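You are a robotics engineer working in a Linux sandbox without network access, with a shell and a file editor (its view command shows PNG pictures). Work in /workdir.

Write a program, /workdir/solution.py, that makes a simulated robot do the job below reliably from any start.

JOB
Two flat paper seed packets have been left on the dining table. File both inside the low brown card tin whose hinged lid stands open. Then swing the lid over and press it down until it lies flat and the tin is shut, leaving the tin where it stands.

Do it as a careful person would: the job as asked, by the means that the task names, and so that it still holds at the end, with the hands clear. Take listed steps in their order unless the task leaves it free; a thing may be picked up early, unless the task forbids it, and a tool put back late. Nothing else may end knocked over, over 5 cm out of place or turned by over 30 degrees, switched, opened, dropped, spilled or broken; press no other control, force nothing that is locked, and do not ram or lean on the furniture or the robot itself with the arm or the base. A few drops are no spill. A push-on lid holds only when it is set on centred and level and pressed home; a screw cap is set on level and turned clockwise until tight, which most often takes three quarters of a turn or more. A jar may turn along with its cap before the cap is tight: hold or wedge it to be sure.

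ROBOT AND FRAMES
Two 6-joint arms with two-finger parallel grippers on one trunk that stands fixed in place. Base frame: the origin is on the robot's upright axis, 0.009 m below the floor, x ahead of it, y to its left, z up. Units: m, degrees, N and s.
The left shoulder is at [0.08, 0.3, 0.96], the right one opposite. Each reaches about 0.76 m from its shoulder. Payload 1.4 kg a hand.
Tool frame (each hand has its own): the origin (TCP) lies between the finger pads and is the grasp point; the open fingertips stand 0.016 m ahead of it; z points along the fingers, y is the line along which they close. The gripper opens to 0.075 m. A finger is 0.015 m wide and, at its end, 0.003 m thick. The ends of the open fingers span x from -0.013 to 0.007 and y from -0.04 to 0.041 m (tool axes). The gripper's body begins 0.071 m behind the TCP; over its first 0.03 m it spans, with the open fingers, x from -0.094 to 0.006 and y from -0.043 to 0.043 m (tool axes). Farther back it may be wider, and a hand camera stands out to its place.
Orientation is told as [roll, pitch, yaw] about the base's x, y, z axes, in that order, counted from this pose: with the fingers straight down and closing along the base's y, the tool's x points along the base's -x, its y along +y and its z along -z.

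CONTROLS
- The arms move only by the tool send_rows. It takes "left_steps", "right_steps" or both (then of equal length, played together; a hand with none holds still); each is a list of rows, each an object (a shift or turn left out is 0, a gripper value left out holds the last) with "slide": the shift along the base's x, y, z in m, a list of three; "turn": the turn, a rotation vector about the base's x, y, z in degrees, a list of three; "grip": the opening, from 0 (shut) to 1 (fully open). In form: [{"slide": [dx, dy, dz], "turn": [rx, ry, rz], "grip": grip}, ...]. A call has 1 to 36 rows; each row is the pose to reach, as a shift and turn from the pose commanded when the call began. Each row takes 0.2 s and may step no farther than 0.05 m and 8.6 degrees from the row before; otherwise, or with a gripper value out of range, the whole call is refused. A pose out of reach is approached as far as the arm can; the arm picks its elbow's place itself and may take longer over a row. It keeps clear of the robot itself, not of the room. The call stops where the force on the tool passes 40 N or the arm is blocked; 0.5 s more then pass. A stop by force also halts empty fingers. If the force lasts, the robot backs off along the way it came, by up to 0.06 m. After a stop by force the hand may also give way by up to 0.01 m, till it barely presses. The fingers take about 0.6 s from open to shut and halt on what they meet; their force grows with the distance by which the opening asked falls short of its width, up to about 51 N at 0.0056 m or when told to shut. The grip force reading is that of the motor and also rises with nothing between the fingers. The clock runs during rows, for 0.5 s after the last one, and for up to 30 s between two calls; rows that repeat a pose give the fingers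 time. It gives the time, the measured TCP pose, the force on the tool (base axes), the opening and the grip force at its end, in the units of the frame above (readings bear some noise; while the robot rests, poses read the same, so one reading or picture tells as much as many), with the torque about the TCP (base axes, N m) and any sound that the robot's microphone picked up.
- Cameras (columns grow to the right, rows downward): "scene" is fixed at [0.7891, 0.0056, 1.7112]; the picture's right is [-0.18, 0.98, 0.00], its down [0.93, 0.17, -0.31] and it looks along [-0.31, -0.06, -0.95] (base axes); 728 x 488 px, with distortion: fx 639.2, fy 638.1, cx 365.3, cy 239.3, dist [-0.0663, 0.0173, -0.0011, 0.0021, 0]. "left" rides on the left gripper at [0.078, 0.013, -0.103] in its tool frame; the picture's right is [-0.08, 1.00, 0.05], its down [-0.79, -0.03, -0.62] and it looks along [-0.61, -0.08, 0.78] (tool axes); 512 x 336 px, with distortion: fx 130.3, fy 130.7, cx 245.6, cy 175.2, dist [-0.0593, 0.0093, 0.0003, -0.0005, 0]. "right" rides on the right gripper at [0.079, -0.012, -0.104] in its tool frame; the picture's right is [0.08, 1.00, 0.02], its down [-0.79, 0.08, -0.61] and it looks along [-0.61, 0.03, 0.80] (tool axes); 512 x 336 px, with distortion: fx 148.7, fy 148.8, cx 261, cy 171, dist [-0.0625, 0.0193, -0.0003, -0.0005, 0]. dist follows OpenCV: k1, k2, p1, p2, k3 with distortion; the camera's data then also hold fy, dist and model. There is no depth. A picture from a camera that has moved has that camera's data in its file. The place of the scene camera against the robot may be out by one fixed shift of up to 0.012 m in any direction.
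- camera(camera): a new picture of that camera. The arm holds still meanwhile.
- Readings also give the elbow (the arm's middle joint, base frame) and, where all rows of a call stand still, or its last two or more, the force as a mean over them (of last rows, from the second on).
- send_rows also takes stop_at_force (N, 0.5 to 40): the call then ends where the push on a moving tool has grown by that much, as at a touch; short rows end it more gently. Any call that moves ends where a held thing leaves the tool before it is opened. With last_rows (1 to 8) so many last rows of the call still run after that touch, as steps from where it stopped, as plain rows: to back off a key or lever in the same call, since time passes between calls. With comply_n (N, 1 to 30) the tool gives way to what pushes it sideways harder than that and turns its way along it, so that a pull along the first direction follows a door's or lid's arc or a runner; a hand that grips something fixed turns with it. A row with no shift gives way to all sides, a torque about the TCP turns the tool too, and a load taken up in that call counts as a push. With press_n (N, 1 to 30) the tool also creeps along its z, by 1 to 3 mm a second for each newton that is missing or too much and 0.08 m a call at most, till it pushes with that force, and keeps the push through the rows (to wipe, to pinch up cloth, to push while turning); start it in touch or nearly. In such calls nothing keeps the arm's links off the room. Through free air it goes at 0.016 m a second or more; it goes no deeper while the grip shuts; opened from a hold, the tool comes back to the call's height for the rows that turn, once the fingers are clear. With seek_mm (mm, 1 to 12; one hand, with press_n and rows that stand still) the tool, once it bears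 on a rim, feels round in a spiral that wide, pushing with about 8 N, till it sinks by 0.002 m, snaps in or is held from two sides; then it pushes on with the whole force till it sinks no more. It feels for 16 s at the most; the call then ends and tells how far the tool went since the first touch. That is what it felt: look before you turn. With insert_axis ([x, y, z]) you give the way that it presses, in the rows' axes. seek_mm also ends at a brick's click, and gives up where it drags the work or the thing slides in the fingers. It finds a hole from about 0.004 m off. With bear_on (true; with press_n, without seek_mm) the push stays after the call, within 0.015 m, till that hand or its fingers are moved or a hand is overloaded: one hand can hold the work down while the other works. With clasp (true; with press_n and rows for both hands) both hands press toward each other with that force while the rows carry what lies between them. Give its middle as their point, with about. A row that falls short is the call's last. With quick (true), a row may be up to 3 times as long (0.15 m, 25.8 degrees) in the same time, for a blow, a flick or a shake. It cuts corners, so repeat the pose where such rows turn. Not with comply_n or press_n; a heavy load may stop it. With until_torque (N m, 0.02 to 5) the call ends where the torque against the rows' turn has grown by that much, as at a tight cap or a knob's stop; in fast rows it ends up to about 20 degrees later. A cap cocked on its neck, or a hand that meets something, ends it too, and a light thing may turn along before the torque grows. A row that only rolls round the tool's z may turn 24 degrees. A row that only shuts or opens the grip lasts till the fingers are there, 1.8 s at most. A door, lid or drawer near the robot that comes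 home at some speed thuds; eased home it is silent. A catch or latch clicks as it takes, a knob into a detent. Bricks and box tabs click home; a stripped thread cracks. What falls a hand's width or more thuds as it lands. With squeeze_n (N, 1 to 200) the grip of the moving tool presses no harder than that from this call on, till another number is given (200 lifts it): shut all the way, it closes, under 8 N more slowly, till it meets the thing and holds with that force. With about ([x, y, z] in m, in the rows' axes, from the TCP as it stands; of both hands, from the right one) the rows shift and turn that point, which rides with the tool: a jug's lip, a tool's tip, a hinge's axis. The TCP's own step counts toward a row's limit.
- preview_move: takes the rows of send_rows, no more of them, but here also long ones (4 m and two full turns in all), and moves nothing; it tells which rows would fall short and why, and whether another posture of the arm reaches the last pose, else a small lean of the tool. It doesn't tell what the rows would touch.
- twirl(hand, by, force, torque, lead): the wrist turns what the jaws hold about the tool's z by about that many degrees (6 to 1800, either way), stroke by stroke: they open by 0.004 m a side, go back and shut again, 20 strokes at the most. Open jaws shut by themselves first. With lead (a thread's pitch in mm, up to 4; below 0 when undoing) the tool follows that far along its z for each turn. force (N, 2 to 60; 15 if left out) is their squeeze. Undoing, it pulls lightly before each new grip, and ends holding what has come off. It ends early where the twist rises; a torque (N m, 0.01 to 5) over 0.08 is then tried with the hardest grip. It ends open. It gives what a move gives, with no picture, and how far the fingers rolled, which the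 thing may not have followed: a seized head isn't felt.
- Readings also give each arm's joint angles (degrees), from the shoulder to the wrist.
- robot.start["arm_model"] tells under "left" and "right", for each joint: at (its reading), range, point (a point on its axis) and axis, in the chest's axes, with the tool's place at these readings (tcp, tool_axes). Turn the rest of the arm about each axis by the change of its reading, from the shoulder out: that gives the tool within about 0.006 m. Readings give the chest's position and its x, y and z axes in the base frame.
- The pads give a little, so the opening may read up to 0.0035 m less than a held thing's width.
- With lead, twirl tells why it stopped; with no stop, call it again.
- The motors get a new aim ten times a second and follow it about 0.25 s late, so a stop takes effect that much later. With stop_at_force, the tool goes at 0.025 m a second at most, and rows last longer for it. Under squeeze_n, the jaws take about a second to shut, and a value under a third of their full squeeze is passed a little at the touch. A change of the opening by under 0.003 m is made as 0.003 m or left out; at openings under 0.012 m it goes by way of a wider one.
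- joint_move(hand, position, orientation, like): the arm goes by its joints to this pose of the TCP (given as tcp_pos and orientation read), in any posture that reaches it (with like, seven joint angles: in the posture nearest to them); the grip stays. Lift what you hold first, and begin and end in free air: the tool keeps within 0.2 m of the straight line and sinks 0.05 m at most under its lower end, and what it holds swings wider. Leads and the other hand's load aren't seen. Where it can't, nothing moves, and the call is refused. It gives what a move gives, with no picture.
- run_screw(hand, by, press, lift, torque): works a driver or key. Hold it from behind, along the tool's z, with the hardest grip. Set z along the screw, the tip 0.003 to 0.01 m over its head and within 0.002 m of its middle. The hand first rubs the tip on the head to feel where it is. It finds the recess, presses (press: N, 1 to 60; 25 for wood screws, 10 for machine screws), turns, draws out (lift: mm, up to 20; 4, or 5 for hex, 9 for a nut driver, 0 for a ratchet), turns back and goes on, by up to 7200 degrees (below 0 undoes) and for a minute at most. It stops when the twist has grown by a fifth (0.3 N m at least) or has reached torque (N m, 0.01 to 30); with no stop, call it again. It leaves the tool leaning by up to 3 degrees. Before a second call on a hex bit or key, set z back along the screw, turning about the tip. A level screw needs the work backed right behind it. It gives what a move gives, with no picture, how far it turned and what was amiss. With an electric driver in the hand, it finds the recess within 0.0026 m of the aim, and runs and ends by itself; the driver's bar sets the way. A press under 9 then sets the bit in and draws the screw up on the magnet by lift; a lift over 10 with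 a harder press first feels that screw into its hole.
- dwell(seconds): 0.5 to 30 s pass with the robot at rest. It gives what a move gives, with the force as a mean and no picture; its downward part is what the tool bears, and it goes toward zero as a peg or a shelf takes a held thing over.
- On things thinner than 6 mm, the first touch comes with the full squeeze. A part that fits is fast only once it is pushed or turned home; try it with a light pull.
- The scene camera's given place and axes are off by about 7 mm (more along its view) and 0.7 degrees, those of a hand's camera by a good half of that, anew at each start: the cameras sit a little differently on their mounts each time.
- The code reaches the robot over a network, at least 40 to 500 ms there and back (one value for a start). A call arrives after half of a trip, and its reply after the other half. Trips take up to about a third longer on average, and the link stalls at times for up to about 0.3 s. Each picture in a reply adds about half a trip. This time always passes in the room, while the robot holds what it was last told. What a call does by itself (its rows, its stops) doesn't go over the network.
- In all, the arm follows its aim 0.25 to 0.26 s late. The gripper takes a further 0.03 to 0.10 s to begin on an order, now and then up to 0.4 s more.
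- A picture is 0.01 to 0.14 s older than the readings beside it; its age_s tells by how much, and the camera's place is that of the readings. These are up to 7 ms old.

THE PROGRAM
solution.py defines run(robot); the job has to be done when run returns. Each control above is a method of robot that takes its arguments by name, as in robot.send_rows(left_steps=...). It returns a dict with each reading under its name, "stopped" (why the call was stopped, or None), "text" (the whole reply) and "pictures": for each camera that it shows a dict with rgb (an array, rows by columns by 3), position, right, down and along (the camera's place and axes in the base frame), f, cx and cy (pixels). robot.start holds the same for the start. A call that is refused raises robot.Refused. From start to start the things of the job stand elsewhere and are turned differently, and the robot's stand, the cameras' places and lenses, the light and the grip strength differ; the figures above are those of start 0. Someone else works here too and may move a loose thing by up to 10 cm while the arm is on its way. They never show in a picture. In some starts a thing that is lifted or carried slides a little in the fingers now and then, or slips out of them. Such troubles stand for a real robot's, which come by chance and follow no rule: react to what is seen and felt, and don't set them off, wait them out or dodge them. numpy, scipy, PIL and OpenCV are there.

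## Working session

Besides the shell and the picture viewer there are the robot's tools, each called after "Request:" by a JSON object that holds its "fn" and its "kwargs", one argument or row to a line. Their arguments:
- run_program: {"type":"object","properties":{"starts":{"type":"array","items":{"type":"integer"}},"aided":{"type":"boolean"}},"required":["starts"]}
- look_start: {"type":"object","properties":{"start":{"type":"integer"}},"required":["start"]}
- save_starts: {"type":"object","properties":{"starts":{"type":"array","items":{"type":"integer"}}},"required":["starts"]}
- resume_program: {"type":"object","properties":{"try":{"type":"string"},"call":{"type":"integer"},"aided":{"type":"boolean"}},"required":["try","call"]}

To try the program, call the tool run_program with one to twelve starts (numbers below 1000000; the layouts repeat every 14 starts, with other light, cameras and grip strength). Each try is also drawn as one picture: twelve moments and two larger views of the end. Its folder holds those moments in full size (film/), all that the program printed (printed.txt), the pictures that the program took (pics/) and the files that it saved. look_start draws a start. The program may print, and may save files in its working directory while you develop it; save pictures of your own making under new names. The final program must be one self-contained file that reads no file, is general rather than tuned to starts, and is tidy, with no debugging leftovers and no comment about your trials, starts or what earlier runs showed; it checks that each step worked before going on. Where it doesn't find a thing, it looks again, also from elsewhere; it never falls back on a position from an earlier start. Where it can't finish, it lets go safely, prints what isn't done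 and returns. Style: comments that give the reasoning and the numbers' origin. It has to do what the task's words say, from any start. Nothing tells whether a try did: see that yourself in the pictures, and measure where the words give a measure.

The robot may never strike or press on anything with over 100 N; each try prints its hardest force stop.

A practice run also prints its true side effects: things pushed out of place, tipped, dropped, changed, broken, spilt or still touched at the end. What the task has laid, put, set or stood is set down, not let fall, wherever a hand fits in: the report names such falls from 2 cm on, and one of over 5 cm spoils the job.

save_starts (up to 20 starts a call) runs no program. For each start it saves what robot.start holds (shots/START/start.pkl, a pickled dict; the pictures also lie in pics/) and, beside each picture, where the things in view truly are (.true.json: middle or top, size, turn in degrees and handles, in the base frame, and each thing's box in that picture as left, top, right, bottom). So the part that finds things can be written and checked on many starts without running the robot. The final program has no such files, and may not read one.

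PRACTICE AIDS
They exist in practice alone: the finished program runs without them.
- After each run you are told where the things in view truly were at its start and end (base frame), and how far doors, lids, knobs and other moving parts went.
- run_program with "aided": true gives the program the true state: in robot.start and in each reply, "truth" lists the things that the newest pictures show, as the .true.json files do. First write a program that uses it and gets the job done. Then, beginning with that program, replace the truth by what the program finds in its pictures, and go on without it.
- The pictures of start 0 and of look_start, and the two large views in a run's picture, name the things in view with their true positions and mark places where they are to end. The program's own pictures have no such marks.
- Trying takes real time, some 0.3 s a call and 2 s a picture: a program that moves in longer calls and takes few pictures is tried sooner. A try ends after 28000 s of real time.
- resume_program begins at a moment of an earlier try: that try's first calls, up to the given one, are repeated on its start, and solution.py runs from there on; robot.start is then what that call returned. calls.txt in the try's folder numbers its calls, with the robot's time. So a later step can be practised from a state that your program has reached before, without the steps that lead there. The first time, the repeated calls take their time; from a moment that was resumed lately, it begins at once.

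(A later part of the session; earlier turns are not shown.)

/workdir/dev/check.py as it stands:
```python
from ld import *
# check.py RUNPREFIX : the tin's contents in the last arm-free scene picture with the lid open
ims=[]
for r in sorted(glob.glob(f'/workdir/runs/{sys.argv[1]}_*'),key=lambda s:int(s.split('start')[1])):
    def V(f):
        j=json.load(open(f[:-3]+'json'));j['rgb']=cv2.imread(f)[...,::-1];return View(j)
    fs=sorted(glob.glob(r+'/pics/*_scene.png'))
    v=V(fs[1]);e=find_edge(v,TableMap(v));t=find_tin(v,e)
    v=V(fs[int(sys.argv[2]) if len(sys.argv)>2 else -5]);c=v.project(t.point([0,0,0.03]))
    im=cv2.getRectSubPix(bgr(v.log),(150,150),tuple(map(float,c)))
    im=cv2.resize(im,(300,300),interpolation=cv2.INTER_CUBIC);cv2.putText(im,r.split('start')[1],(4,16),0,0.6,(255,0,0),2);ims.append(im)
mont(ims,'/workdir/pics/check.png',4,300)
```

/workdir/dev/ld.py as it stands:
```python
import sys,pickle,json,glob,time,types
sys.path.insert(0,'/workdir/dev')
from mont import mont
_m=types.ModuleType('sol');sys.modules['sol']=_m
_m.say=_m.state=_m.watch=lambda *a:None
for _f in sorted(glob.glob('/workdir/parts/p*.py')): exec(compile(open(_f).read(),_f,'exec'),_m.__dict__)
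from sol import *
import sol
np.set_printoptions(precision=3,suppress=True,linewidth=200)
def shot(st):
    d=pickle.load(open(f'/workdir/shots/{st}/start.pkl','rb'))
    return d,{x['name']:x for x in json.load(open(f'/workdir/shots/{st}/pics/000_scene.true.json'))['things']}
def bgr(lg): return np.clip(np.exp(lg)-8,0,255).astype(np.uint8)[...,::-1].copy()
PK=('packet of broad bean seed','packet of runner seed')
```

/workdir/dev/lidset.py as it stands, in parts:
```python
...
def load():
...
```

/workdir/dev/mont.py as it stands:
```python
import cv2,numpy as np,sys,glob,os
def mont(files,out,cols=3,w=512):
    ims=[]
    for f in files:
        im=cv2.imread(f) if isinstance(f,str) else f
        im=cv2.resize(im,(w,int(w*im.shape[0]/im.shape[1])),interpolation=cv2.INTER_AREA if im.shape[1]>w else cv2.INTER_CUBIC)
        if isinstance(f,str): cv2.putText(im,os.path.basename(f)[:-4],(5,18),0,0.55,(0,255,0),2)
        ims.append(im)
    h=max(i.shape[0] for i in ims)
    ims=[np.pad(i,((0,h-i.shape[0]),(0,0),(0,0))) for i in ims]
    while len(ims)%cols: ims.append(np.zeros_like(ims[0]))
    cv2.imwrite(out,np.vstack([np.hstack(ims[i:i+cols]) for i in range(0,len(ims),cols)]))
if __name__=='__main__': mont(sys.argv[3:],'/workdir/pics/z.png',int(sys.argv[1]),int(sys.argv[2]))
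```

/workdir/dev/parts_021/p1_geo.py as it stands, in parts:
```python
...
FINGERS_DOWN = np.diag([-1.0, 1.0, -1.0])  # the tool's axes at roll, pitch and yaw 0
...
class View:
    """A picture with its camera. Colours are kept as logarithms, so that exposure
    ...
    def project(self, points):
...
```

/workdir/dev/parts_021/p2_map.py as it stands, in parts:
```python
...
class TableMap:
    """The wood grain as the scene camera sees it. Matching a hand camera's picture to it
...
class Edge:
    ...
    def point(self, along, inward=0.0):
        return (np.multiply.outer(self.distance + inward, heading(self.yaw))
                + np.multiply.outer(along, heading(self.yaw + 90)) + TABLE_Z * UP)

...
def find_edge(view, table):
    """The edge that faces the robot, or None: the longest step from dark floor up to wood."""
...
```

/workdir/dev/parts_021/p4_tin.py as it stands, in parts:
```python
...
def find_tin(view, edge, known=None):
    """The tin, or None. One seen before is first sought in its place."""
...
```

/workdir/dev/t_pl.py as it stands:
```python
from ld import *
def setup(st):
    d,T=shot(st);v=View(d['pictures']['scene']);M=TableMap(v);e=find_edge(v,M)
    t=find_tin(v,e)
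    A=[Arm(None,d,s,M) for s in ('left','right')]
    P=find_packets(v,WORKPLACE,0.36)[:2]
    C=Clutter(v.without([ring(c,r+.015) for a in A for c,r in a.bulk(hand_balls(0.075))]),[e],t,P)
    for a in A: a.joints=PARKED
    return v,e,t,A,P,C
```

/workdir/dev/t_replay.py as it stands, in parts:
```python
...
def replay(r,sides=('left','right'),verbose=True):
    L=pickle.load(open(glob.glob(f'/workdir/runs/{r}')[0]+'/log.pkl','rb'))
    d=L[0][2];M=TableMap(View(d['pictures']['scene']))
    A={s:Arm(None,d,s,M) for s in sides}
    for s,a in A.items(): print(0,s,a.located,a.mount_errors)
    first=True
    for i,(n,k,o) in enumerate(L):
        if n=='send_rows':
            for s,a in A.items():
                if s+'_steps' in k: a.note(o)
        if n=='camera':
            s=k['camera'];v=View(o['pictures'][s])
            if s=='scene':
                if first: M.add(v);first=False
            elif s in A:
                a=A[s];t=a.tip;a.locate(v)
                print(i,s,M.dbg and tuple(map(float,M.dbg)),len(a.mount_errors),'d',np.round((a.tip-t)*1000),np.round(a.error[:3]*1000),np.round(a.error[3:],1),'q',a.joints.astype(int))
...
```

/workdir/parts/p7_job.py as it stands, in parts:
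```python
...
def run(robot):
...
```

Request:
{"fn": "run_program", "kwargs": {
  "starts": [122,123,124,125,126,127,128,129,130,131,132,133],
  "aided": false
}}

```text
start 122: the program ran to its end; ended at 286 s after 111 calls; force stops 0; side effects: none; picture: runs/022_start122/film.png
truly, at the start (base frame, m): packet of broad bean seed middle [0.483, 0.1, 0.76], turned 116.0 degrees; recipes tin middle [0.52, -0.089, 0.782], turned -101.0 degrees; packet of runner seed middle [0.489, -0.327, 0.76], turned -11.0 degrees; recipes tin lid middle [0.575, -0.099, 0.866], turned to 89.1 degrees (shut 0.0, open 105.0)
truly, at the end (base frame, m): packet of broad bean seed middle [0.505, -0.094, 0.764]; recipes tin middle [0.52, -0.089, 0.782], turned -101.0 degrees; packet of runner seed middle [0.507, -0.093, 0.765]; recipes tin lid middle [0.516, -0.088, 0.809], turned to -0.0 degrees (shut 0.0, open 105.0)
truly, parts that move: recipes tin lid turns from 0 (shut) to 105 (open) degrees: 89.1 at the start, -0 to 89.1 on the way, -0 at the end
Both packets are filed and the lid has clicked shut.

start 123: the program ran to its end; ended at 309 s after 112 calls; force stops 0; side effects: none; picture: runs/022_start123/film.png
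truly, at the start (base frame, m): packet of broad bean seed middle [0.601, 0.221, 0.749], turned -112.0 degrees; recipes tin middle [0.513, 0.071, 0.771], turned -77.0 degrees; packet of runner seed middle [0.564, -0.083, 0.749], turned 56.0 degrees; recipes tin lid middle [0.582, 0.087, 0.855], turned to 102.9 degrees (shut 0.0, open 105.0)
truly, at the end (base frame, m): packet of broad bean seed middle [0.51, 0.074, 0.754]; recipes tin middle [0.513, 0.071, 0.771], turned -77.0 degrees; packet of runner seed middle [0.506, 0.048, 0.753]; recipes tin lid middle [0.51, 0.07, 0.799], turned to -0.0 degrees (shut 0.0, open 105.0)
truly, parts that move: recipes tin lid turns from 0 (shut) to 105 (open) degrees: 102.9 at the start, -0 to 103 on the way, -0 at the end; kitchen light switch turns from -10 (shut) to 10 (open) degrees: 10 at the start, 10 to 10 on the way, 10 at the end; dining light switch turns from -10 (shut) to 10 (open) degrees: 10 at the start, 10 to 10 on the way, 10 at the end
Trying again: the packet is no longer where it was.
Both packets are filed and the lid has clicked shut.

start 124: the program ran to its end; ended at 323 s after 113 calls; force stops 0; side effects: none; picture: runs/022_start124/film.png
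truly, at the start (base frame, m): packet of broad bean seed middle [0.455, 0.085, 0.756], turned -98.0 degrees; recipes tin middle [0.588, -0.063, 0.778], turned -18.0 degrees; packet of runner seed middle [0.529, -0.254, 0.756], turned 140.0 degrees; recipes tin lid middle [0.611, 0.006, 0.862], turned to 103.9 degrees (shut 0.0, open 105.0)
truly, at the end (base frame, m): recipes tin middle [0.588, -0.063, 0.778], turned -18.0 degrees; packet of runner seed middle [0.586, -0.066, 0.762]; recipes tin lid middle [0.587, -0.067, 0.806], turned to -0.0 degrees (shut 0.0, open 105.0)
truly, parts that move: recipes tin lid turns from 0 (shut) to 105 (open) degrees: 103.9 at the start, 0 to 104 on the way, -0 at the end
Trying again: the packet is no longer where it was.
Both packets are filed and the lid has clicked shut.

start 125: the program ran to its end; ended at 272 s after 110 calls; force stops 0; side effects: none; picture: runs/022_start125/film.png
truly, at the start (base frame, m): packet of broad bean seed middle [0.403, 0.154, 0.762], turned -130.0 degrees; recipes tin middle [0.579, 0.02, 0.786], turned -14.0 degrees; packet of runner seed middle [0.476, -0.234, 0.762], turned -46.0 degrees; recipes tin lid middle [0.598, 0.096, 0.878], turned to 103.6 degrees (shut 0.0, open 105.0); tea plate middle [0.807, 0.214, 0.775], turned 171.0 degrees; place mat middle [0.807, 0.214, 0.762], turned 171.0 degrees
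truly, at the end (base frame, m): recipes tin middle [0.58, 0.02, 0.786], turned -14.0 degrees; recipes tin lid middle [0.579, 0.016, 0.817], turned to -0.0 degrees (shut 0.0, open 105.0)
truly, parts that move: recipes tin lid turns from 0 (shut) to 105 (open) degrees: 103.6 at the start, -0 to 103.7 on the way, -0 at the end
Both packets are filed and the lid has clicked shut.

start 126: the program ran to its end; ended at 704 s after 229 calls; force stops 0; side effects: none; picture: runs/022_start126/film.png
truly, at the start (base frame, m): packet of broad bean seed middle [0.575, 0.177, 0.761], turned 174.0 degrees; recipes tin middle [0.646, -0.005, 0.786], turned 15.0 degrees; packet of runner seed middle [0.593, -0.255, 0.761], turned -101.0 degrees; recipes tin lid middle [0.628, 0.064, 0.879], turned to 97.4 degrees (shut 0.0, open 105.0); tea plate middle [0.81, 0.232, 0.774], turned -175.0 degrees; place mat middle [0.81, 0.232, 0.761], turned -175.0 degrees; sugar lump middle [0.797, -0.15, 0.779], turned -42.0 degrees; sugar lump middle [0.81, -0.163, 0.779], turned -42.0 degrees
truly, at the end (base frame, m): packet of broad bean seed middle [0.638, -0.009, 0.767]; recipes tin middle [0.646, -0.005, 0.786], turned 15.0 degrees; packet of runner seed middle [0.64, -0.013, 0.768]; recipes tin lid middle [0.648, -0.009, 0.816], turned to -0.0 degrees (shut 0.0, open 105.0)
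truly, parts that move: recipes tin lid turns from 0 (shut) to 105 (open) degrees: 97.4 at the start, -0 to 97.5 on the way, -0 at the end
Trying again: the packet is no longer where it was.
Trying again: the packet is no longer where it was.
Trying again: the packet did not come to its place at the edge.
Trying again: the packet did not come to its place at the edge.
Trying again: the packet is no longer where it was.
Both packets are filed and the lid has clicked shut.

start 127: the program ran to its end; ended at 311 s after 112 calls; force stops 0; side effects: none; picture: runs/022_start127/film.png
truly, at the start (base frame, m): packet of broad bean seed middle [0.504, 0.211, 0.745], turned -112.0 degrees; recipes tin middle [0.65, 0.044, 0.769], turned -180.0 degrees; packet of runner seed middle [0.478, -0.091, 0.745], turned 11.0 degrees; recipes tin lid middle [0.65, -0.027, 0.858], turned to 100.0 degrees (shut 0.0, open 105.0)
truly, at the end (base frame, m): packet of broad bean seed middle [0.657, 0.048, 0.751]; recipes tin middle [0.65, 0.044, 0.769], turned -180.0 degrees; packet of runner seed middle [0.661, 0.043, 0.749]; recipes tin lid middle [0.65, 0.048, 0.798], turned to -0.0 degrees (shut 0.0, open 105.0)
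truly, parts that move: recipes tin lid turns from 0 (shut) to 105 (open) degrees: 100 at the start, -0 to 100.1 on the way, -0 at the end; dining light switch turns from -10 (shut) to 10 (open) degrees: 10 at the start, 10 to 10 on the way, 10 at the end; kitchen light switch turns from -10 (shut) to 10 (open) degrees: 10 at the start, 10 to 10 on the way, 10 at the end
Trying again: the packet is no longer where it was.
Both packets are filed and the lid has clicked shut.

start 128: the program ran to its end; ended at 337 s after 114 calls; force stops 0; side effects: none; picture: runs/022_start128/film.png
truly, at the start (base frame, m): packet of broad bean seed middle [0.403, 0.231, 0.757], turned 83.0 degrees; recipes tin middle [0.539, -0.009, 0.78], turned -95.0 degrees; packet of runner seed middle [0.414, -0.127, 0.757], turned -62.0 degrees; recipes tin lid middle [0.596, -0.014, 0.868], turned to 88.5 degrees (shut 0.0, open 105.0); tea plate middle [0.736, 0.277, 0.77], turned -178.0 degrees; place mat middle [0.736, 0.277, 0.757], turned -178.0 degrees; sugar lump middle [0.729, -0.053, 0.775], turned 41.0 degrees; sugar lump middle [0.743, -0.069, 0.775], turned 41.0 degrees; sugar bowl middle [0.743, -0.055, 0.787], turned 41.0 degrees; toast rack middle [0.827, -0.278, 0.786], turned 5.0 degrees; sugar lump middle [0.744, -0.04, 0.775], turned 41.0 degrees; sugar lump middle [0.757, -0.057, 0.775], turned 41.0 degrees
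truly, at the end (base frame, m): packet of broad bean seed middle [0.522, -0.005, 0.761]; recipes tin middle [0.539, -0.009, 0.78], turned -95.0 degrees; packet of runner seed middle [0.528, 0.015, 0.764]; recipes tin lid middle [0.535, -0.009, 0.808], turned to -0.0 degrees (shut 0.0, open 105.0)
truly, parts that move: recipes tin lid turns from 0 (shut) to 105 (open) degrees: 88.5 at the start, -0 to 88.5 on the way, -0 at the end; kitchen light switch turns from -10 (shut) to 10 (open) degrees: 10 at the start, 10 to 10 on the way, 10 at the end
Trying again: the packet is no longer where it was.
Both packets are filed and the lid has clicked shut.

start 129: the program ran to its end; ended at 296 s after 115 calls; force stops 0; side effects: none; picture: runs/022_start129/film.png
truly, at the start (base frame, m): packet of broad bean seed middle [0.59, 0.146, 0.76], turned 79.0 degrees; recipes tin middle [0.557, -0.163, 0.782], turned -145.0 degrees; packet of runner seed middle [0.381, -0.157, 0.76], turned 153.0 degrees; recipes tin lid middle [0.598, -0.221, 0.865], turned to 103.9 degrees (shut 0.0, open 105.0)
truly, at the end (base frame, m): packet of broad bean seed middle [0.545, -0.161, 0.771]; recipes tin middle [0.557, -0.163, 0.782], turned -145.0 degrees; recipes tin lid middle [0.554, -0.16, 0.81], turned to -0.0 degrees (shut 0.0, open 105.0)
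truly, parts that move: recipes tin lid turns from 0 (shut) to 105 (open) degrees: 103.9 at the start, -0 to 104 on the way, -0 at the end
Both packets are filed and the lid has clicked shut.

start 130: the program ran to its end; ended at 282 s after 115 calls; force stops 0; side effects: none; picture: runs/022_start130/film.png
truly, at the start (base frame, m): packet of broad bean seed middle [0.481, 0.156, 0.76], turned -105.0 degrees; recipes tin middle [0.624, -0.059, 0.783], turned -91.0 degrees; packet of runner seed middle [0.641, -0.273, 0.76], turned 86.0 degrees; recipes tin lid middle [0.685, -0.06, 0.87], turned to 92.5 degrees (shut 0.0, open 105.0); sugar lump middle [0.81, -0.187, 0.778], turned 19.0 degrees; sugar lump middle [0.817, -0.207, 0.778], turned 19.0 degrees; sugar bowl middle [0.822, -0.194, 0.79], turned 19.0 degrees
truly, at the end (base frame, m): packet of broad bean seed middle [0.615, -0.065, 0.764]; recipes tin middle [0.625, -0.059, 0.783], turned -91.0 degrees; packet of runner seed middle [0.618, -0.051, 0.768]; recipes tin lid middle [0.621, -0.059, 0.811], turned to -0.0 degrees (shut 0.0, open 105.0)
truly, parts that move: recipes tin lid turns from 0 (shut) to 105 (open) degrees: 92.5 at the start, -0 to 92.6 on the way, -0 at the end
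Both packets are filed and the lid has clicked shut.

start 131: the program ran to its end; ended at 345 s after 126 calls; force stops 0; side effects: none; picture: runs/022_start131/film.png
truly, at the start (base frame, m): packet of broad bean seed middle [0.595, 0.11, 0.749], turned -30.0 degrees; recipes tin middle [0.547, -0.054, 0.773], turned -11.0 degrees; packet of runner seed middle [0.462, -0.256, 0.749], turned 136.0 degrees; recipes tin lid middle [0.56, 0.019, 0.865], turned to 100.0 degrees (shut 0.0, open 105.0); toast rack middle [0.744, -0.394, 0.778], turned -44.0 degrees; sugar lump middle [0.782, -0.207, 0.766], turned -9.0 degrees; sugar lump middle [0.786, -0.186, 0.766], turned -9.0 degrees; sugar bowl middle [0.793, -0.199, 0.778], turned -9.0 degrees; sugar lump middle [0.801, -0.211, 0.766], turned -9.0 degrees; sugar lump middle [0.805, -0.19, 0.766], turned -9.0 degrees
truly, at the end (base frame, m): packet of broad bean seed middle [0.555, -0.061, 0.755]; recipes tin middle [0.547, -0.054, 0.773], turned -11.0 degrees; packet of runner seed middle [0.531, -0.066, 0.753]; recipes tin lid middle [0.546, -0.058, 0.803], turned to -0.0 degrees (shut 0.0, open 105.0)
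truly, parts that move: recipes tin lid turns from 0 (shut) to 105 (open) degrees: 100 at the start, -0 to 100.1 on the way, -0 at the end
Trying again: the packet is no longer where it was.
Trying again: the packet is no longer where it was.
Both packets are filed and the lid has clicked shut.

start 132: the program ran to its end; ended at 273 s after 104 calls; force stops 0; side effects: packet of runner seed was let fall 2 cm into its place; picture: runs/022_start132/film.png
truly, at the start (base frame, m): packet of broad bean seed middle [0.44, 0.093, 0.755], turned 145.0 degrees; recipes tin middle [0.578, -0.006, 0.778], turned -26.0 degrees; packet of runner seed middle [0.497, -0.156, 0.755], turned 84.0 degrees; recipes tin lid middle [0.608, 0.056, 0.863], turned to 100.0 degrees (shut 0.0, open 105.0)
truly, at the end (base frame, m): packet of broad bean seed middle [0.571, -0.015, 0.759]; recipes tin middle [0.578, -0.006, 0.778], turned -26.0 degrees; packet of runner seed middle [0.591, -0.015, 0.762]; recipes tin lid middle [0.576, -0.009, 0.806], turned to -0.0 degrees (shut 0.0, open 105.0)
truly, parts that move: recipes tin lid turns from 0 (shut) to 105 (open) degrees: 100 at the start, -0 to 100.1 on the way, -0 at the end
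Both packets are filed and the lid has clicked shut.

start 133: the program ran to its end; ended at 320 s after 114 calls; force stops 0; side effects: none; picture: runs/022_start133/film.png
truly, at the start (base frame, m): packet of broad bean seed middle [0.583, 0.145, 0.744], turned 33.0 degrees; recipes tin middle [0.45, -0.022, 0.768], turned -68.0 degrees; packet of runner seed middle [0.418, -0.215, 0.744], turned -119.0 degrees; recipes tin lid middle [0.51, 0.003, 0.861], turned to 92.2 degrees (shut 0.0, open 105.0)
truly, at the end (base frame, m): packet of broad bean seed middle [0.452, -0.057, 0.749]; recipes tin middle [0.45, -0.022, 0.768], turned -68.0 degrees; packet of runner seed middle [0.448, -0.044, 0.751]; recipes tin lid middle [0.446, -0.023, 0.798], turned to -0.0 degrees (shut 0.0, open 105.0)
truly, parts that move: recipes tin lid turns from 0 (shut) to 105 (open) degrees: 92.2 at the start, -0 to 92.3 on the way, -0 at the end
Both packets are filed and the lid has clicked shut.
```

```bash
cd /workdir/dev && python check.py 022; ls ../runs/022_start126/pics/*.png | xargs -n1 basename | tr '\n' ' '
```

```text
000_left.png 000_right.png 000_scene.png 004_scene.png 007_left.png 009_left.png 012_left.png 016_left.png 023_scene.png 026_left.png 028_left.png 031_left.png 035_left.png 037_left.png 044_scene.png 047_left.png 049_left.png 051_left.png 055_left.png 058_left.png 060_left.png 062_left.png 065_left.png 070_left.png 072_scene.png 075_left.png 077_left.png 079_left.png 083_left.png 085_left.png 087_left.png 090_left.png 092_left.png 097_left.png 099_scene.png 102_left.png 104_left.png 106_left.png 109_left.png 112_left.png 114_left.png 116_left.png 121_left.png 126_right.png 128_right.png 136_right.png 137_scene.png 139_right.png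 148_scene.png 150_right.png 153_right.png 155_scene.png 159_right.png 161_right.png 163_right.png 168_right.png 170_right.png 172_right.png 174_right.png 176_right.png 181_right.png 183_right.png 185_right.png 192_right.png 193_scene.png 195_right.png 204_scene.png 206_left.png 210_right.png 213_right.png 217_right.png 220_right.png 224_right.png 227_left.png 231_right.png 234_right.png 238_right.png 241_left.png 245_left.png 246_scene.png 252_scene.png 255_right.png 256_scene.png 258_right.png 267_scene.png 
```

View /workdir/pics/check.png

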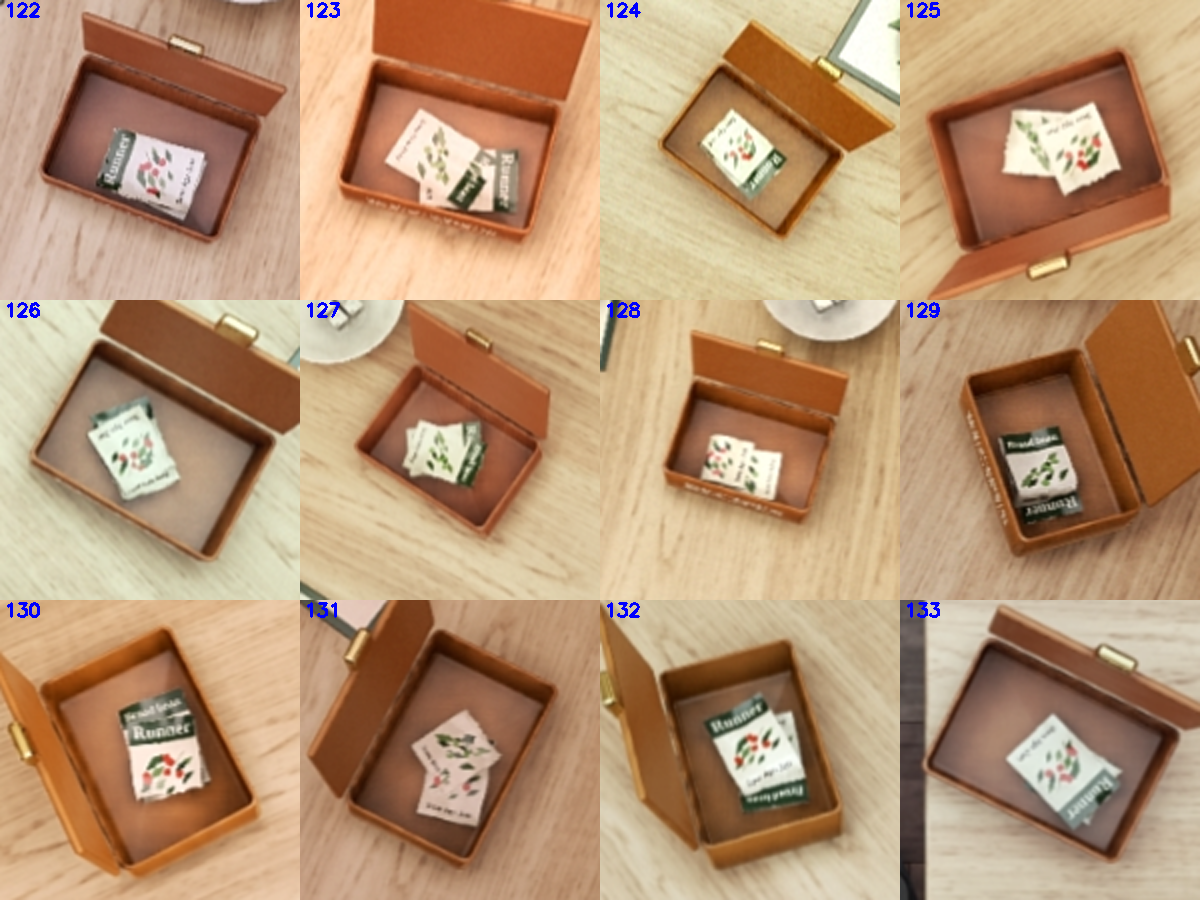

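View /workdir/runs/022_start126/film.png

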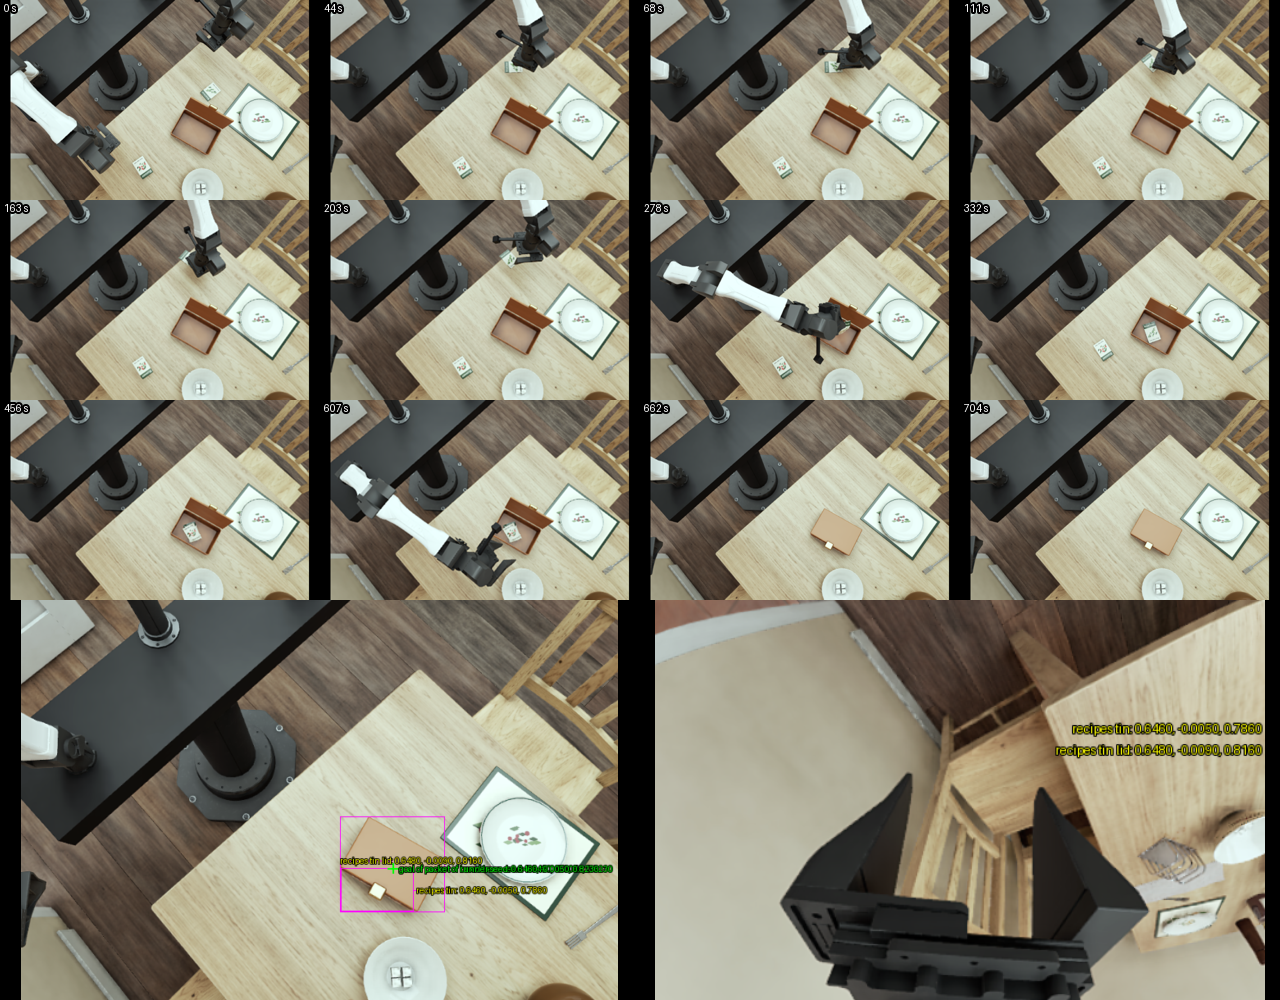

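```bash
cd /workdir/runs/022_start126/pics && python ../../../dev/mont.py 4 384 012_left.png 016_left.png 031_left.png 035_left.png 037_left.png 051_left.png 055_left.png 065_left.png 070_left.png 083_left.png 092_left.png 097_left.png; cp /workdir/pics/z.png /workdir/pics/z1.png; cd ..; sed -n 1,60p calls.txt | tr '\n' ';' | cut -c1-1500; ls ../022_start125/pics/*.png | xargs -n1 basename | tr '\n' ' '
```

```text
1 4.9 s send_rows;2 9.2 s send_rows;3 9.7 s camera;4 23.1 s send_rows;5 23.6 s camera;6 25.9 s send_rows;7 26.4 s camera;8 28.2 s send_rows;9 28.6 s camera;10 31.5 s send_rows;11 38.6 s send_rows;12 39.1 s camera;13 41.0 s send_rows;14 44.1 s send_rows;15 48.8 s send_rows;16 50.5 s send_rows;17 51.0 s camera;18 63.1 s send_rows;19 63.6 s camera;20 66.0 s send_rows;21 66.4 s camera;22 68.5 s send_rows;23 68.9 s camera;24 72.0 s send_rows;25 75.4 s send_rows;26 75.8 s camera;27 79.9 s send_rows;28 80.4 s camera;29 82.3 s send_rows;30 85.4 s send_rows;31 90.0 s send_rows;32 91.6 s send_rows;33 92.1 s camera;34 105.1 s send_rows;35 105.5 s camera;36 107.9 s send_rows;37 108.3 s camera;38 110.4 s send_rows;39 110.8 s camera;40 113.4 s send_rows;41 115.2 s send_rows;42 115.6 s camera;43 119.3 s send_rows;44 119.7 s camera;45 122.4 s send_rows;46 122.8 s camera;47 125.5 s send_rows;48 125.9 s camera;49 128.8 s send_rows;50 129.2 s camera;51 131.1 s send_rows;52 134.3 s send_rows;53 135.8 s send_rows;54 136.3 s camera;55 141.2 s send_rows;56 141.7 s camera;57 154.3 s send_rows;58 154.8 s camera;59 157.1 s send_rows;60 157.6 s camera;
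000_left.png 000_right.png 000_scene.png 004_scene.png 007_left.png 009_left.png 011_left.png 015_left.png 018_left.png 023_left.png 028_right.png 031_right.png 040_right.png 041_scene.png 043_right.png 055_scene.png 058_right.png 060_right.png 062_right.png 066_right.png 068_right.png 070_right.png 073_right.png 075_right.png 080_right.png 085_left.png 087_left.png 095_left.png 096_scene.png 098_left.png 108_scene.png 111_left.png 112_scene.png 119_scene.png 122_right.png 123_scene.png 125_right.png 134_scene.png 
```

View /workdir/pics/z1.png

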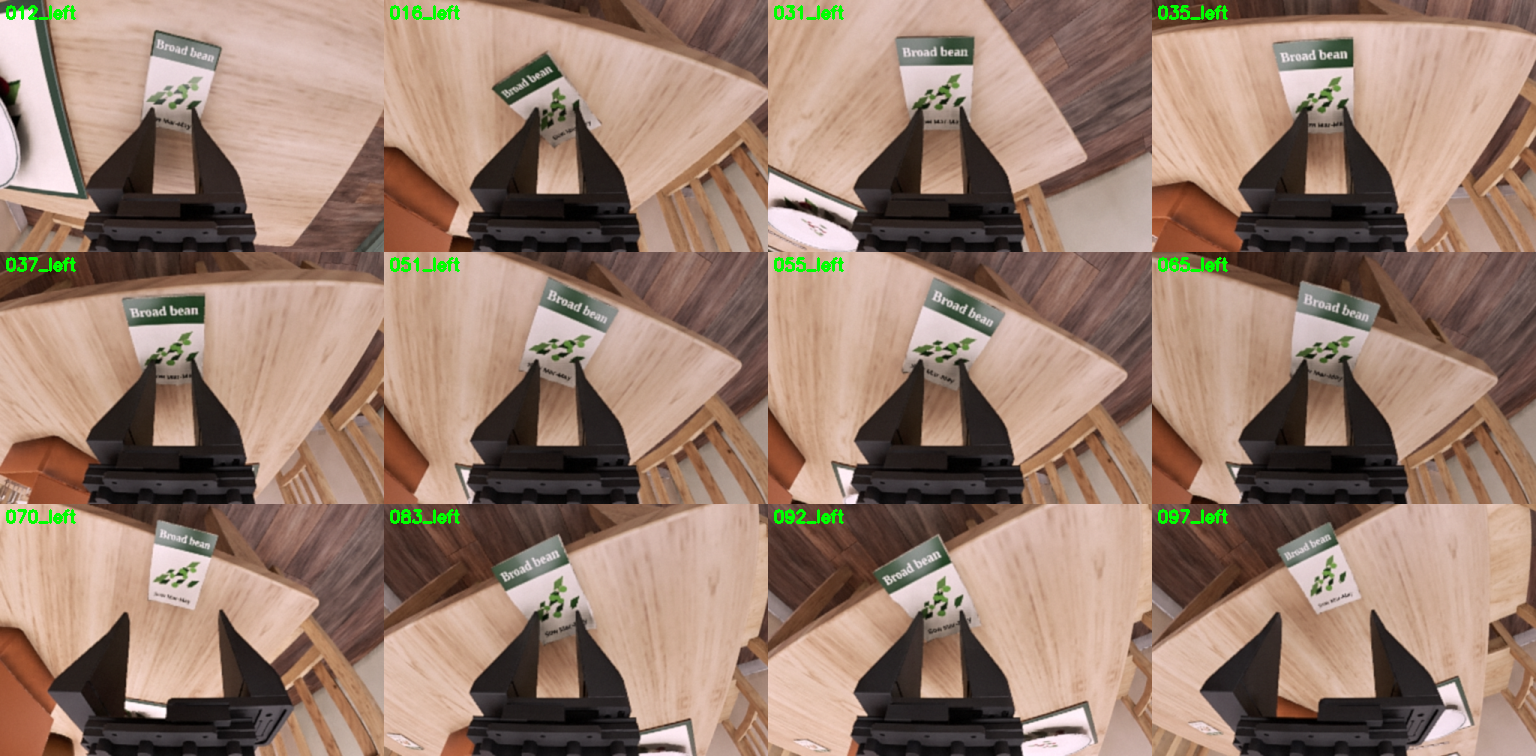

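```bash
cd /workdir/dev && cat > laypics.py <<'E'
from ld import *
import os
# laypics.py run... : for each lay: hand over the tin, scene, hand near the floor, result
def V(f):
    j=json.load(open(f[:-3]+'json'));j['rgb']=cv2.imread(f)[...,::-1];return View(j)
ims=[]
for r in sys.argv[1:]:
    r=glob.glob(f'/workdir/runs/{r}')[0];fs=sorted(glob.glob(r+'/pics/*.png'));sc=[f for f in fs if 'scene' in f]
    v=V(sc[1]);t=find_tin(v,find_edge(v,TableMap(v)))
    num=lambda f:int(os.path.basename(f)[:3])
    lays=[i for i,f in enumerate(fs) if 'scene' in f and i>3 and num(f)-num(fs[i-1])==1][:-2]
    for i in lays:
        nxt=next(f for f in fs[i+1:] if 'scene' in f)
        for f in (fs[i],fs[i+1],nxt):
            v=V(f)
            if 'scene' in f: im=cv2.getRectSubPix(bgr(v.log),(130,130),tuple(map(float,v.project(t.point([0,0,0.03 if f==nxt else 0.1])))))
            else: im=cv2.getRectSubPix(bgr(v.log),(170,170),(255,150))
            im=cv2.resize(im,(250,250),interpolation=cv2.INTER_CUBIC);cv2.putText(im,r.split('start')[1]+' '+os.path.basename(f)[:-4],(4,16),0,0.5,(255,0,0),2);ims.append(im)
mont(ims,'/workdir/pics/z.png',6,250)
E
python laypics.py 022_start125 022_start128 022_start131 022_start129
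```

```text
(no output)
```

View /workdir/pics/z.png

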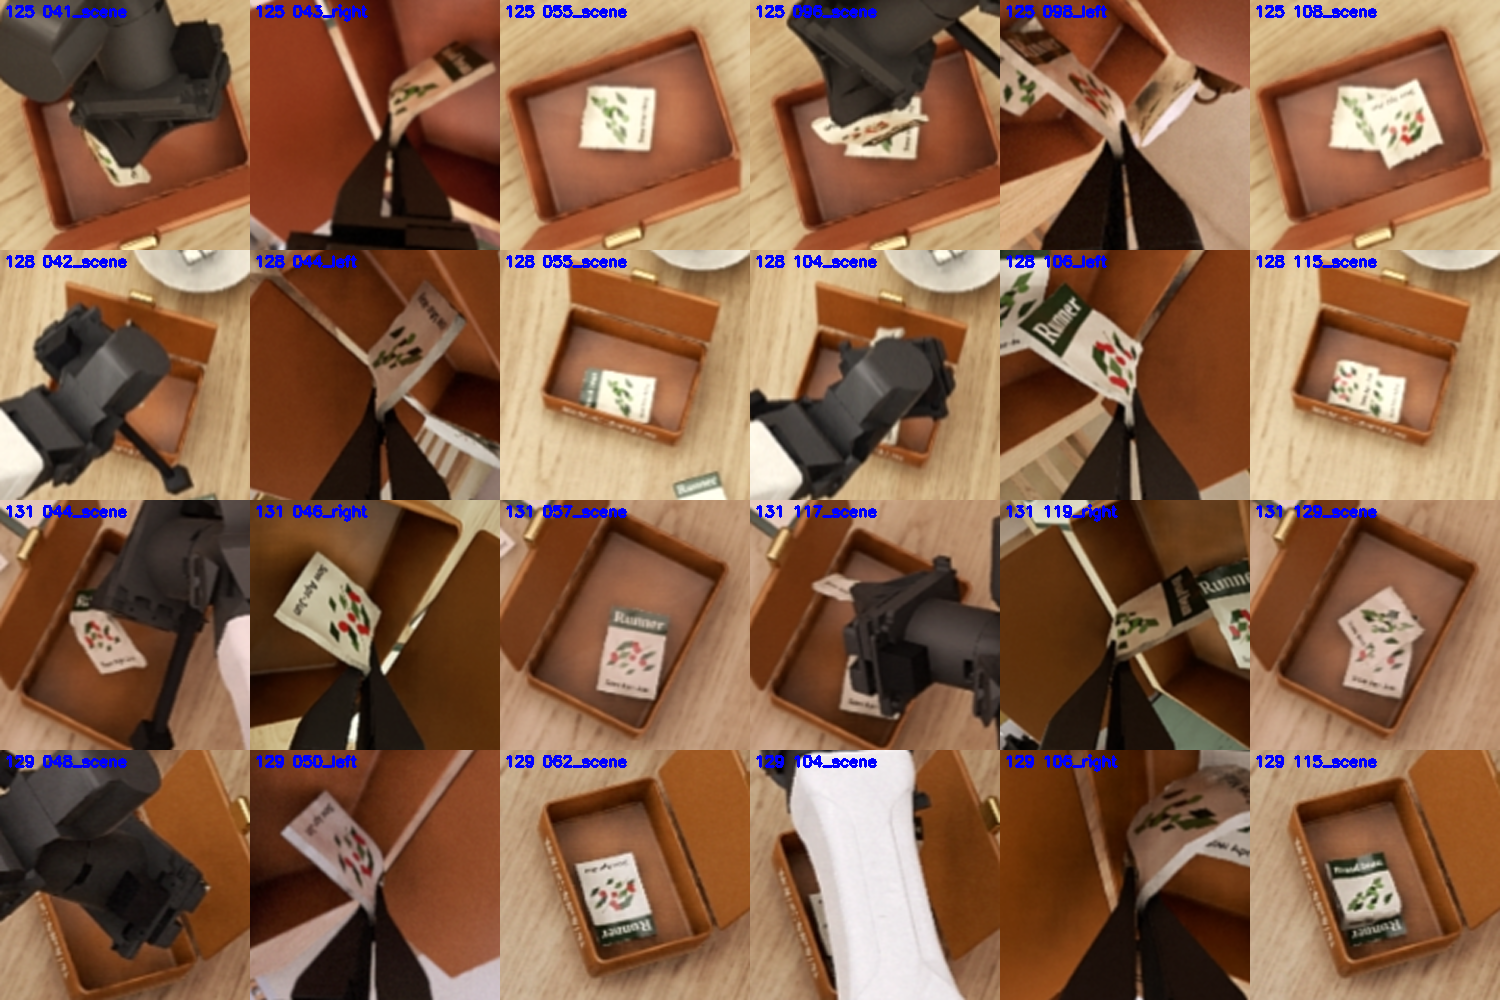

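```bash
cd /workdir/dev && cat t_lay.py; cat > t_sag.py <<'E'
from ld import *
import re
for r in sorted(sum((glob.glob(f'/workdir/runs/{a}_*') for a in sys.argv[1:]),[])):
    try: L=pickle.load(open(r+'/log.pkl','rb'))
    except: continue
    lines=open(r+'/out.txt').read().split('\n')
    for n,l in enumerate(lines):
        if ' over tip' not in l: continue
        i=int(l.split()[0]);pl=[x for x in lines[:n] if ' plan ' in x][-1];s=pl.split()[2]
        dn=[x for x in lines[n:n+8] if ' down tip' in x];ot=[x for x in lines[n:n+9] if ' out tip' in x]
        if not dn or not ot: continue
        def P(i,name=None):
            o=L[i][2];tcp=np.array(o[s+'_tcp_pos']) if s+'_tcp_pos' in o else np.array(L[i-1][2][s+'_tcp_pos'])
            ps=[x for x in o.get('truth',[]) if 'packet' in x['name'] and name in (None,x['name'])]
            return (min(ps,key=lambda p:norm(p['centre']-tcp)) if ps else None),tcp
        p,tcp=P(i)
        if not p or 'corners' not in p: continue
        c=np.array(p['corners']);o=np.argsort(norm(c-tcp,axis=1));c=c[o]
        R=Rotation.from_euler('xyz',L[i-1][2][s+'_orientation'],degrees=True).as_matrix()@FINGERS_DOWN
        nrm=R[:,1]*np.sign(R[2,1]);h=nrm*[1,1,0];h/=norm(h)
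        ch=c[2:].mean(0)-c[:2].mean(0)
        q,_=P(int(ot[0].split()[0]),p['name']);d,_=P(int(dn[0].split()[0]),p['name'])
        ln=lambda q:norm(np.array(q['corners'])[o][2:].mean(0)-np.array(q['corners'])[o][:2].mean(0))*1000 if q else -1
        print(r[-11:],s[0],pl.split('[')[1].split()[1:3],'sag %2.0f'%np.degrees(np.arcsin(-ch@nrm/norm(ch))),'chord %2.0f down %2.0f out %2.0f'%(ln(p),ln(d),ln(q)),'tipz',dn[0].split('[')[1].split()[2],'hang',int(l.split('[')[1].split()[2][:-1])-min(map(int,re.search(r' z \[(.*?)\]',l).group(1).split())))
E
python t_sag.py 018 019 | cut -c1-120
```

```text
from t_pl import *
import os
def do(st):
    v,e,t,A,P,C=setup(st);PL=[Planner(a,o_,[e],t,C,P) for a,o_ in (A,A[::-1])];fn=f'/tmp/lay{st}.pkl'
    if not os.path.exists(fn):
        R=[]
        for p in P:
            pl,k=min(((q.pinch(p,e,s),k) for k,q in enumerate(PL) for s in (1,-1)),key=lambda x:x[0].cost)
            R.append((k,held_outline(Packet(e.point(pl.values[0],OVERHANG_INWARD),e.yaw),pl.tips[3],pl.tools[3])))
        pickle.dump(R,open(fn,'wb'))
    o=[]
    for k,out in pickle.load(open(fn,'rb')):
        pl=PL[k].lay(out);o.append('%.2f %s %s z%d (%s)'%(pl.cost,pl.values[1:3].astype(int),(pl.values[3:]*1000).astype(int),(pl.tips[2,2]-TABLE_Z)*1000,','.join('%d'%min(x,99) for x in (*pl.dbg[0][:3],pl.dbg[1])) if pl.dbg else ''))
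    return '%d '%st+' | '.join(o)
from multiprocessing import Pool
with Pool(2) as p:
    for o in p.imap(do,map(int,sys.argv[1:])): print(o,flush=True)
018_start21 l ['35.0', '-55.4'] sag 27 chord 79 down 50 out 51 tipz 46] hang 41
018_start21 r ['68.3', '-85.4'] sag 66 chord 63 down 51 out 53 tipz 16] hang 30
018_start22 l ['36.2', '54.3'] sag 32 chord 79 down 49 out 51 tipz 42] hang 30
018_start22 l ['35.0', '-44.9'] sag 24 chord 78 down 49 out 49 tipz 48] hang 42
018_start26 r ['35.0', '-48.6'] sag 31 chord 80 down 21 out 51 tipz 46] hang 27
018_start26 r ['35.0', '48.9'] sag 27 chord 78 down 48 out 50 tipz 45] hang 41
018_start30 l ['35.0', '47.3'] sag 29 chord 77 down 56 out 50 tipz 44] hang 41
018_start30 l ['35.0', '-49.9'] sag 31 chord 79 down 64 out 76 tipz 45] hang 30
018_start35 l ['35.0', '-56.8'] sag 27 chord 79 down 50 out 51 tipz 45] hang 39
018_start35 r ['66.0', '-77.2'] sag 39 chord 69 down 74 out 76 tipz 22] hang 40
018_start36 l ['38.6', '53.2'] sag 36 chord 74 down 48 out 51 tipz 39] hang 19
018_start36 l ['35.0', '-47.5'] sag 22 chord 79 down 50 out 49 tipz 43] hang 32
018_start37 r ['35.0', '-54.0'] sag 34 chord 77 down 67 out 51 tipz 45] hang 31
018_start37 r ['35.0', '-53.1'] sag 27 chord 80 down 48 out 49 tipz 43] hang 28
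018_start41 r ['48.2', '-66.7'] sag 37 chord 83 down 52 out 52 tipz 33] hang 23
018_start41 r ['37.1', '53.8'] sag 32 chord 79 down 49 out 50 tipz 48] hang 37
018_start49 l ['35.0', '-57.0'] sag 28 chord 79 down 52 out 51 tipz 44] hang 40
018_start49 r ['68.2', '-82.7'] sag 63 chord 55 down 50 out 61 tipz 18] hang 40
/018_start7 l ['35.0', '-57.4'] sag 24 chord 79 down 50 out 51 tipz 46] hang 37
/018_start7 r ['35.0', '-14.5'] sag 19 chord 90 down 81 out 50 tipz 62] hang 42
019_start56 r ['35.0', '-55.2'] sag 33 chord 82 down 49 out 50 tipz 47] hang 41
019_start56 r ['35.1', '-54.2'] sag 28 chord 76 down 50 out 50 tipz 44] hang 36
019_start57 l ['35.0', '54.9'] sag 30 chord 79 down 51 out 50 tipz 37] hang 29
019_start57 r ['35.0', '-48.3'] sag 24 chord 75 down 74 out 50 tipz 45] hang 41
019_start58 l ['35.0', '-52.3'] sag 31 chord 78 down 49 out 60 tipz 46] hang 43
019_start58 l ['39.9', '51.1'] sag 34 chord 78 down 51 out 50 tipz 46] hang 25
019_start59 l ['35.0', '50.9'] sag 29 chord 78 down 49 out 51 tipz 39] hang 29
019_start59 r ['55.4', '-65.4'] sag 27 chord 70 down 74 out 77 tipz 31] hang 46
019_start60 r ['45.8', '-60.5'] sag 35 chord 83 down 53 out 52 tipz 40] hang 32
019_start60 l ['35.0', '51.5'] sag 29 chord 84 down 72 out 50 tipz 49] hang 42
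019_start61 r ['56.3', '74.0'] sag 41 chord 80 down 73 out 78 tipz 32] hang 21
019_start61 r ['40.3', '-15.7'] sag 17 chord 89 down 88 out 50 tipz 66] hang 30
019_start62 r ['53.9', '-65.9'] sag 27 chord 82 down 75 out 78 tipz 35] hang 16
019_start62 r ['46.8', '64.5'] sag 33 chord 77 down 52 out 51 tipz 40] hang 23
019_start63 l ['49.2', '-36.4'] sag 16 chord 89 down 83 out 77 tipz 41] hang 18
019_start63 r ['69.3', '-91.0'] sag 47 chord 81 down 55 out 50 tipz 19] hang 24
019_start64 l ['39.9', '51.9'] sag 29 chord 72 down 74 out 77 tipz 37] hang 47
019_start64 l ['35.0', '-44.6'] sag 23 chord 78 down 55 out 50 tipz 49] hang 37
019_start65 r ['35.0', '36.1'] sag 26 chord 83 down 73 out 77 tipz 55] hang 34
019_start66 r ['64.5', '-63.2'] sag 29 chord 78 down 74 out 77 tipz 19] hang 25
019_start67 l ['63.5', '83.9'] sag 23 chord 72 down 76 out 77 tipz 27] hang 38
019_start67 r ['56.3', '-65.5'] sag 30 chord 88 down 52 out 56 tipz 33] hang 18
```

```bash
cd /workdir/dev && python - <<'E'
s=open('t_sag.py').read()
a=s.index("        ln=lambda")
s=s[:a]+'''        def ln(q):
            if not q: return '-'
            c=np.array(q['corners']);d=np.sort(cdist(c,c)[np.triu_indices(4,1)])*1000;return '%d'%d[2:4].mean()
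        if r.endswith('56') and i<60: print(p,q)
        print(r[-11:],s[0],*pl.split('[')[1].split()[1:3],'len',ln(p),ln(d),ln(q),'tipz',dn[0].split('[')[1].split()[2][:-1],'z',re.search(r' z \\[(.*?)\\]',dn[0]).group(1),'>',re.search(r' z \\[(.*?)\\]',ot[0]).group(1))
'''
open('t_sag.py','w').write(s)
E
python t_sag.py 019 | cut -c1-900; python check.py 019 2>&1 | tail -1
```

```text
{'name': 'packet of broad bean seed', 'centre': [0.642, 0.005, 0.885], 'corners': [[0.64, 0.044, 0.898], [0.629, -0.034, 0.866], [0.632, -0.036, 0.867], [0.653, 0.036, 0.892]], 'top_z': 0.926} {'name': 'packet of broad bean seed', 'centre': [0.631, -0.012, 0.767], 'corners': [[0.617, 0.027, 0.765], [0.589, -0.015, 0.766], [0.638, -0.047, 0.767], [0.667, -0.008, 0.768]], 'top_z': 0.773}
019_start56 r 35.0 -55.2 len 78 60 59 tipz 47 z 33 39 65 27 11 > 8 6 7 8 9
019_start56 r 35.1 -54.2 len 66 70 74 tipz 44 z 36 45 67 21 12 > 10 7 9 11 9
019_start57 l 35.0 54.9 len 72 63 60 tipz 37 z 32 18 62 36 14 > 9 13 7 6 11
019_start57 r 35.0 -48.3 len 65 74 77 tipz 45 z 33 68 19 7 48 > 9 9 8 8 11
019_start58 l 35.0 -52.3 len 71 61 59 tipz 46 z 34 42 65 18 16 > 8 7 8 14 5
019_start58 l 39.9 51.1 len 71 62 59 tipz 46 z 38 29 70 36 15 > 11 15 8 8 10
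019_start59 l 35.0 50.9 len 71 73 77 tipz 39 z 30 24 64 37 7 > 7 5 8 5 10
019_start59 r 55.4 -65.4 len 70 74 76 tipz 31 z 28 57 35 6 20 > 9 10 9 9 10
019_start60 r 45.8 -60.5 len 78 57 52 tipz 40 z 31 24 59 33 12 > 8 5 14 14 5
019_start60 l 35.0 51.5 len 78 72 75 tipz 49 z 33 6 20 70 49 > 8 5 13 14 5
019_start61 r 56.3 74.0 len 76 73 77 tipz 32 z 28 20 6 38 54 > 7 7 10 7 7
019_start61 r 40.3 -15.7 len 88 86 76 tipz 66 z 45 57 33 35 58 > 8 6 8 7 11
019_start62 r 53.9 -65.9 len 77 75 77 tipz 35 z 30 25 59 38 6 > 6 5 8 6 7
019_start62 r 46.8 64.5 len 72 60 58 tipz 40 z 33 18 27 64 34 > 12 19 10 10 9
019_start63 l 49.2 -36.4 len 88 77 77 tipz 41 z 36 48 22 23 17 > 7 5 7 5 6
019_start63 r 69.3 -91.0 len 78 52 70 tipz 19 z 23 10 34 44 13 > 7 6 9 5 6
019_start64 l 39.9 51.9 len 71 73 77 tipz 37 z 30 30 60 29 7 > 7 6 7 6 9
019_start64 l 35.0 -44.6 len 72 59 74 tipz 49 z 36 35 25 6 51 > 8 9 6 7 8
019_start65 r 35.0 36.1 len 78 66 77 tipz 55 z 42 42 26 36 59 > 7 6 10 5 8
019_start66 r 64.5 -63.2 len 73 74 76 tipz 19 z 15 32 30 9 7 > 6 7 5 10 6
019_start67 l 63.5 83.9 len 72 75 77 tipz 27 z 25 8 39 48 11 > 6 8 5 7 5
019_start67 r 56.3 -65.5 len 87 59 56 tipz 33 z 29 16 53 39 12 > 12 8 9 8 9
IndexError: list index out of range
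```

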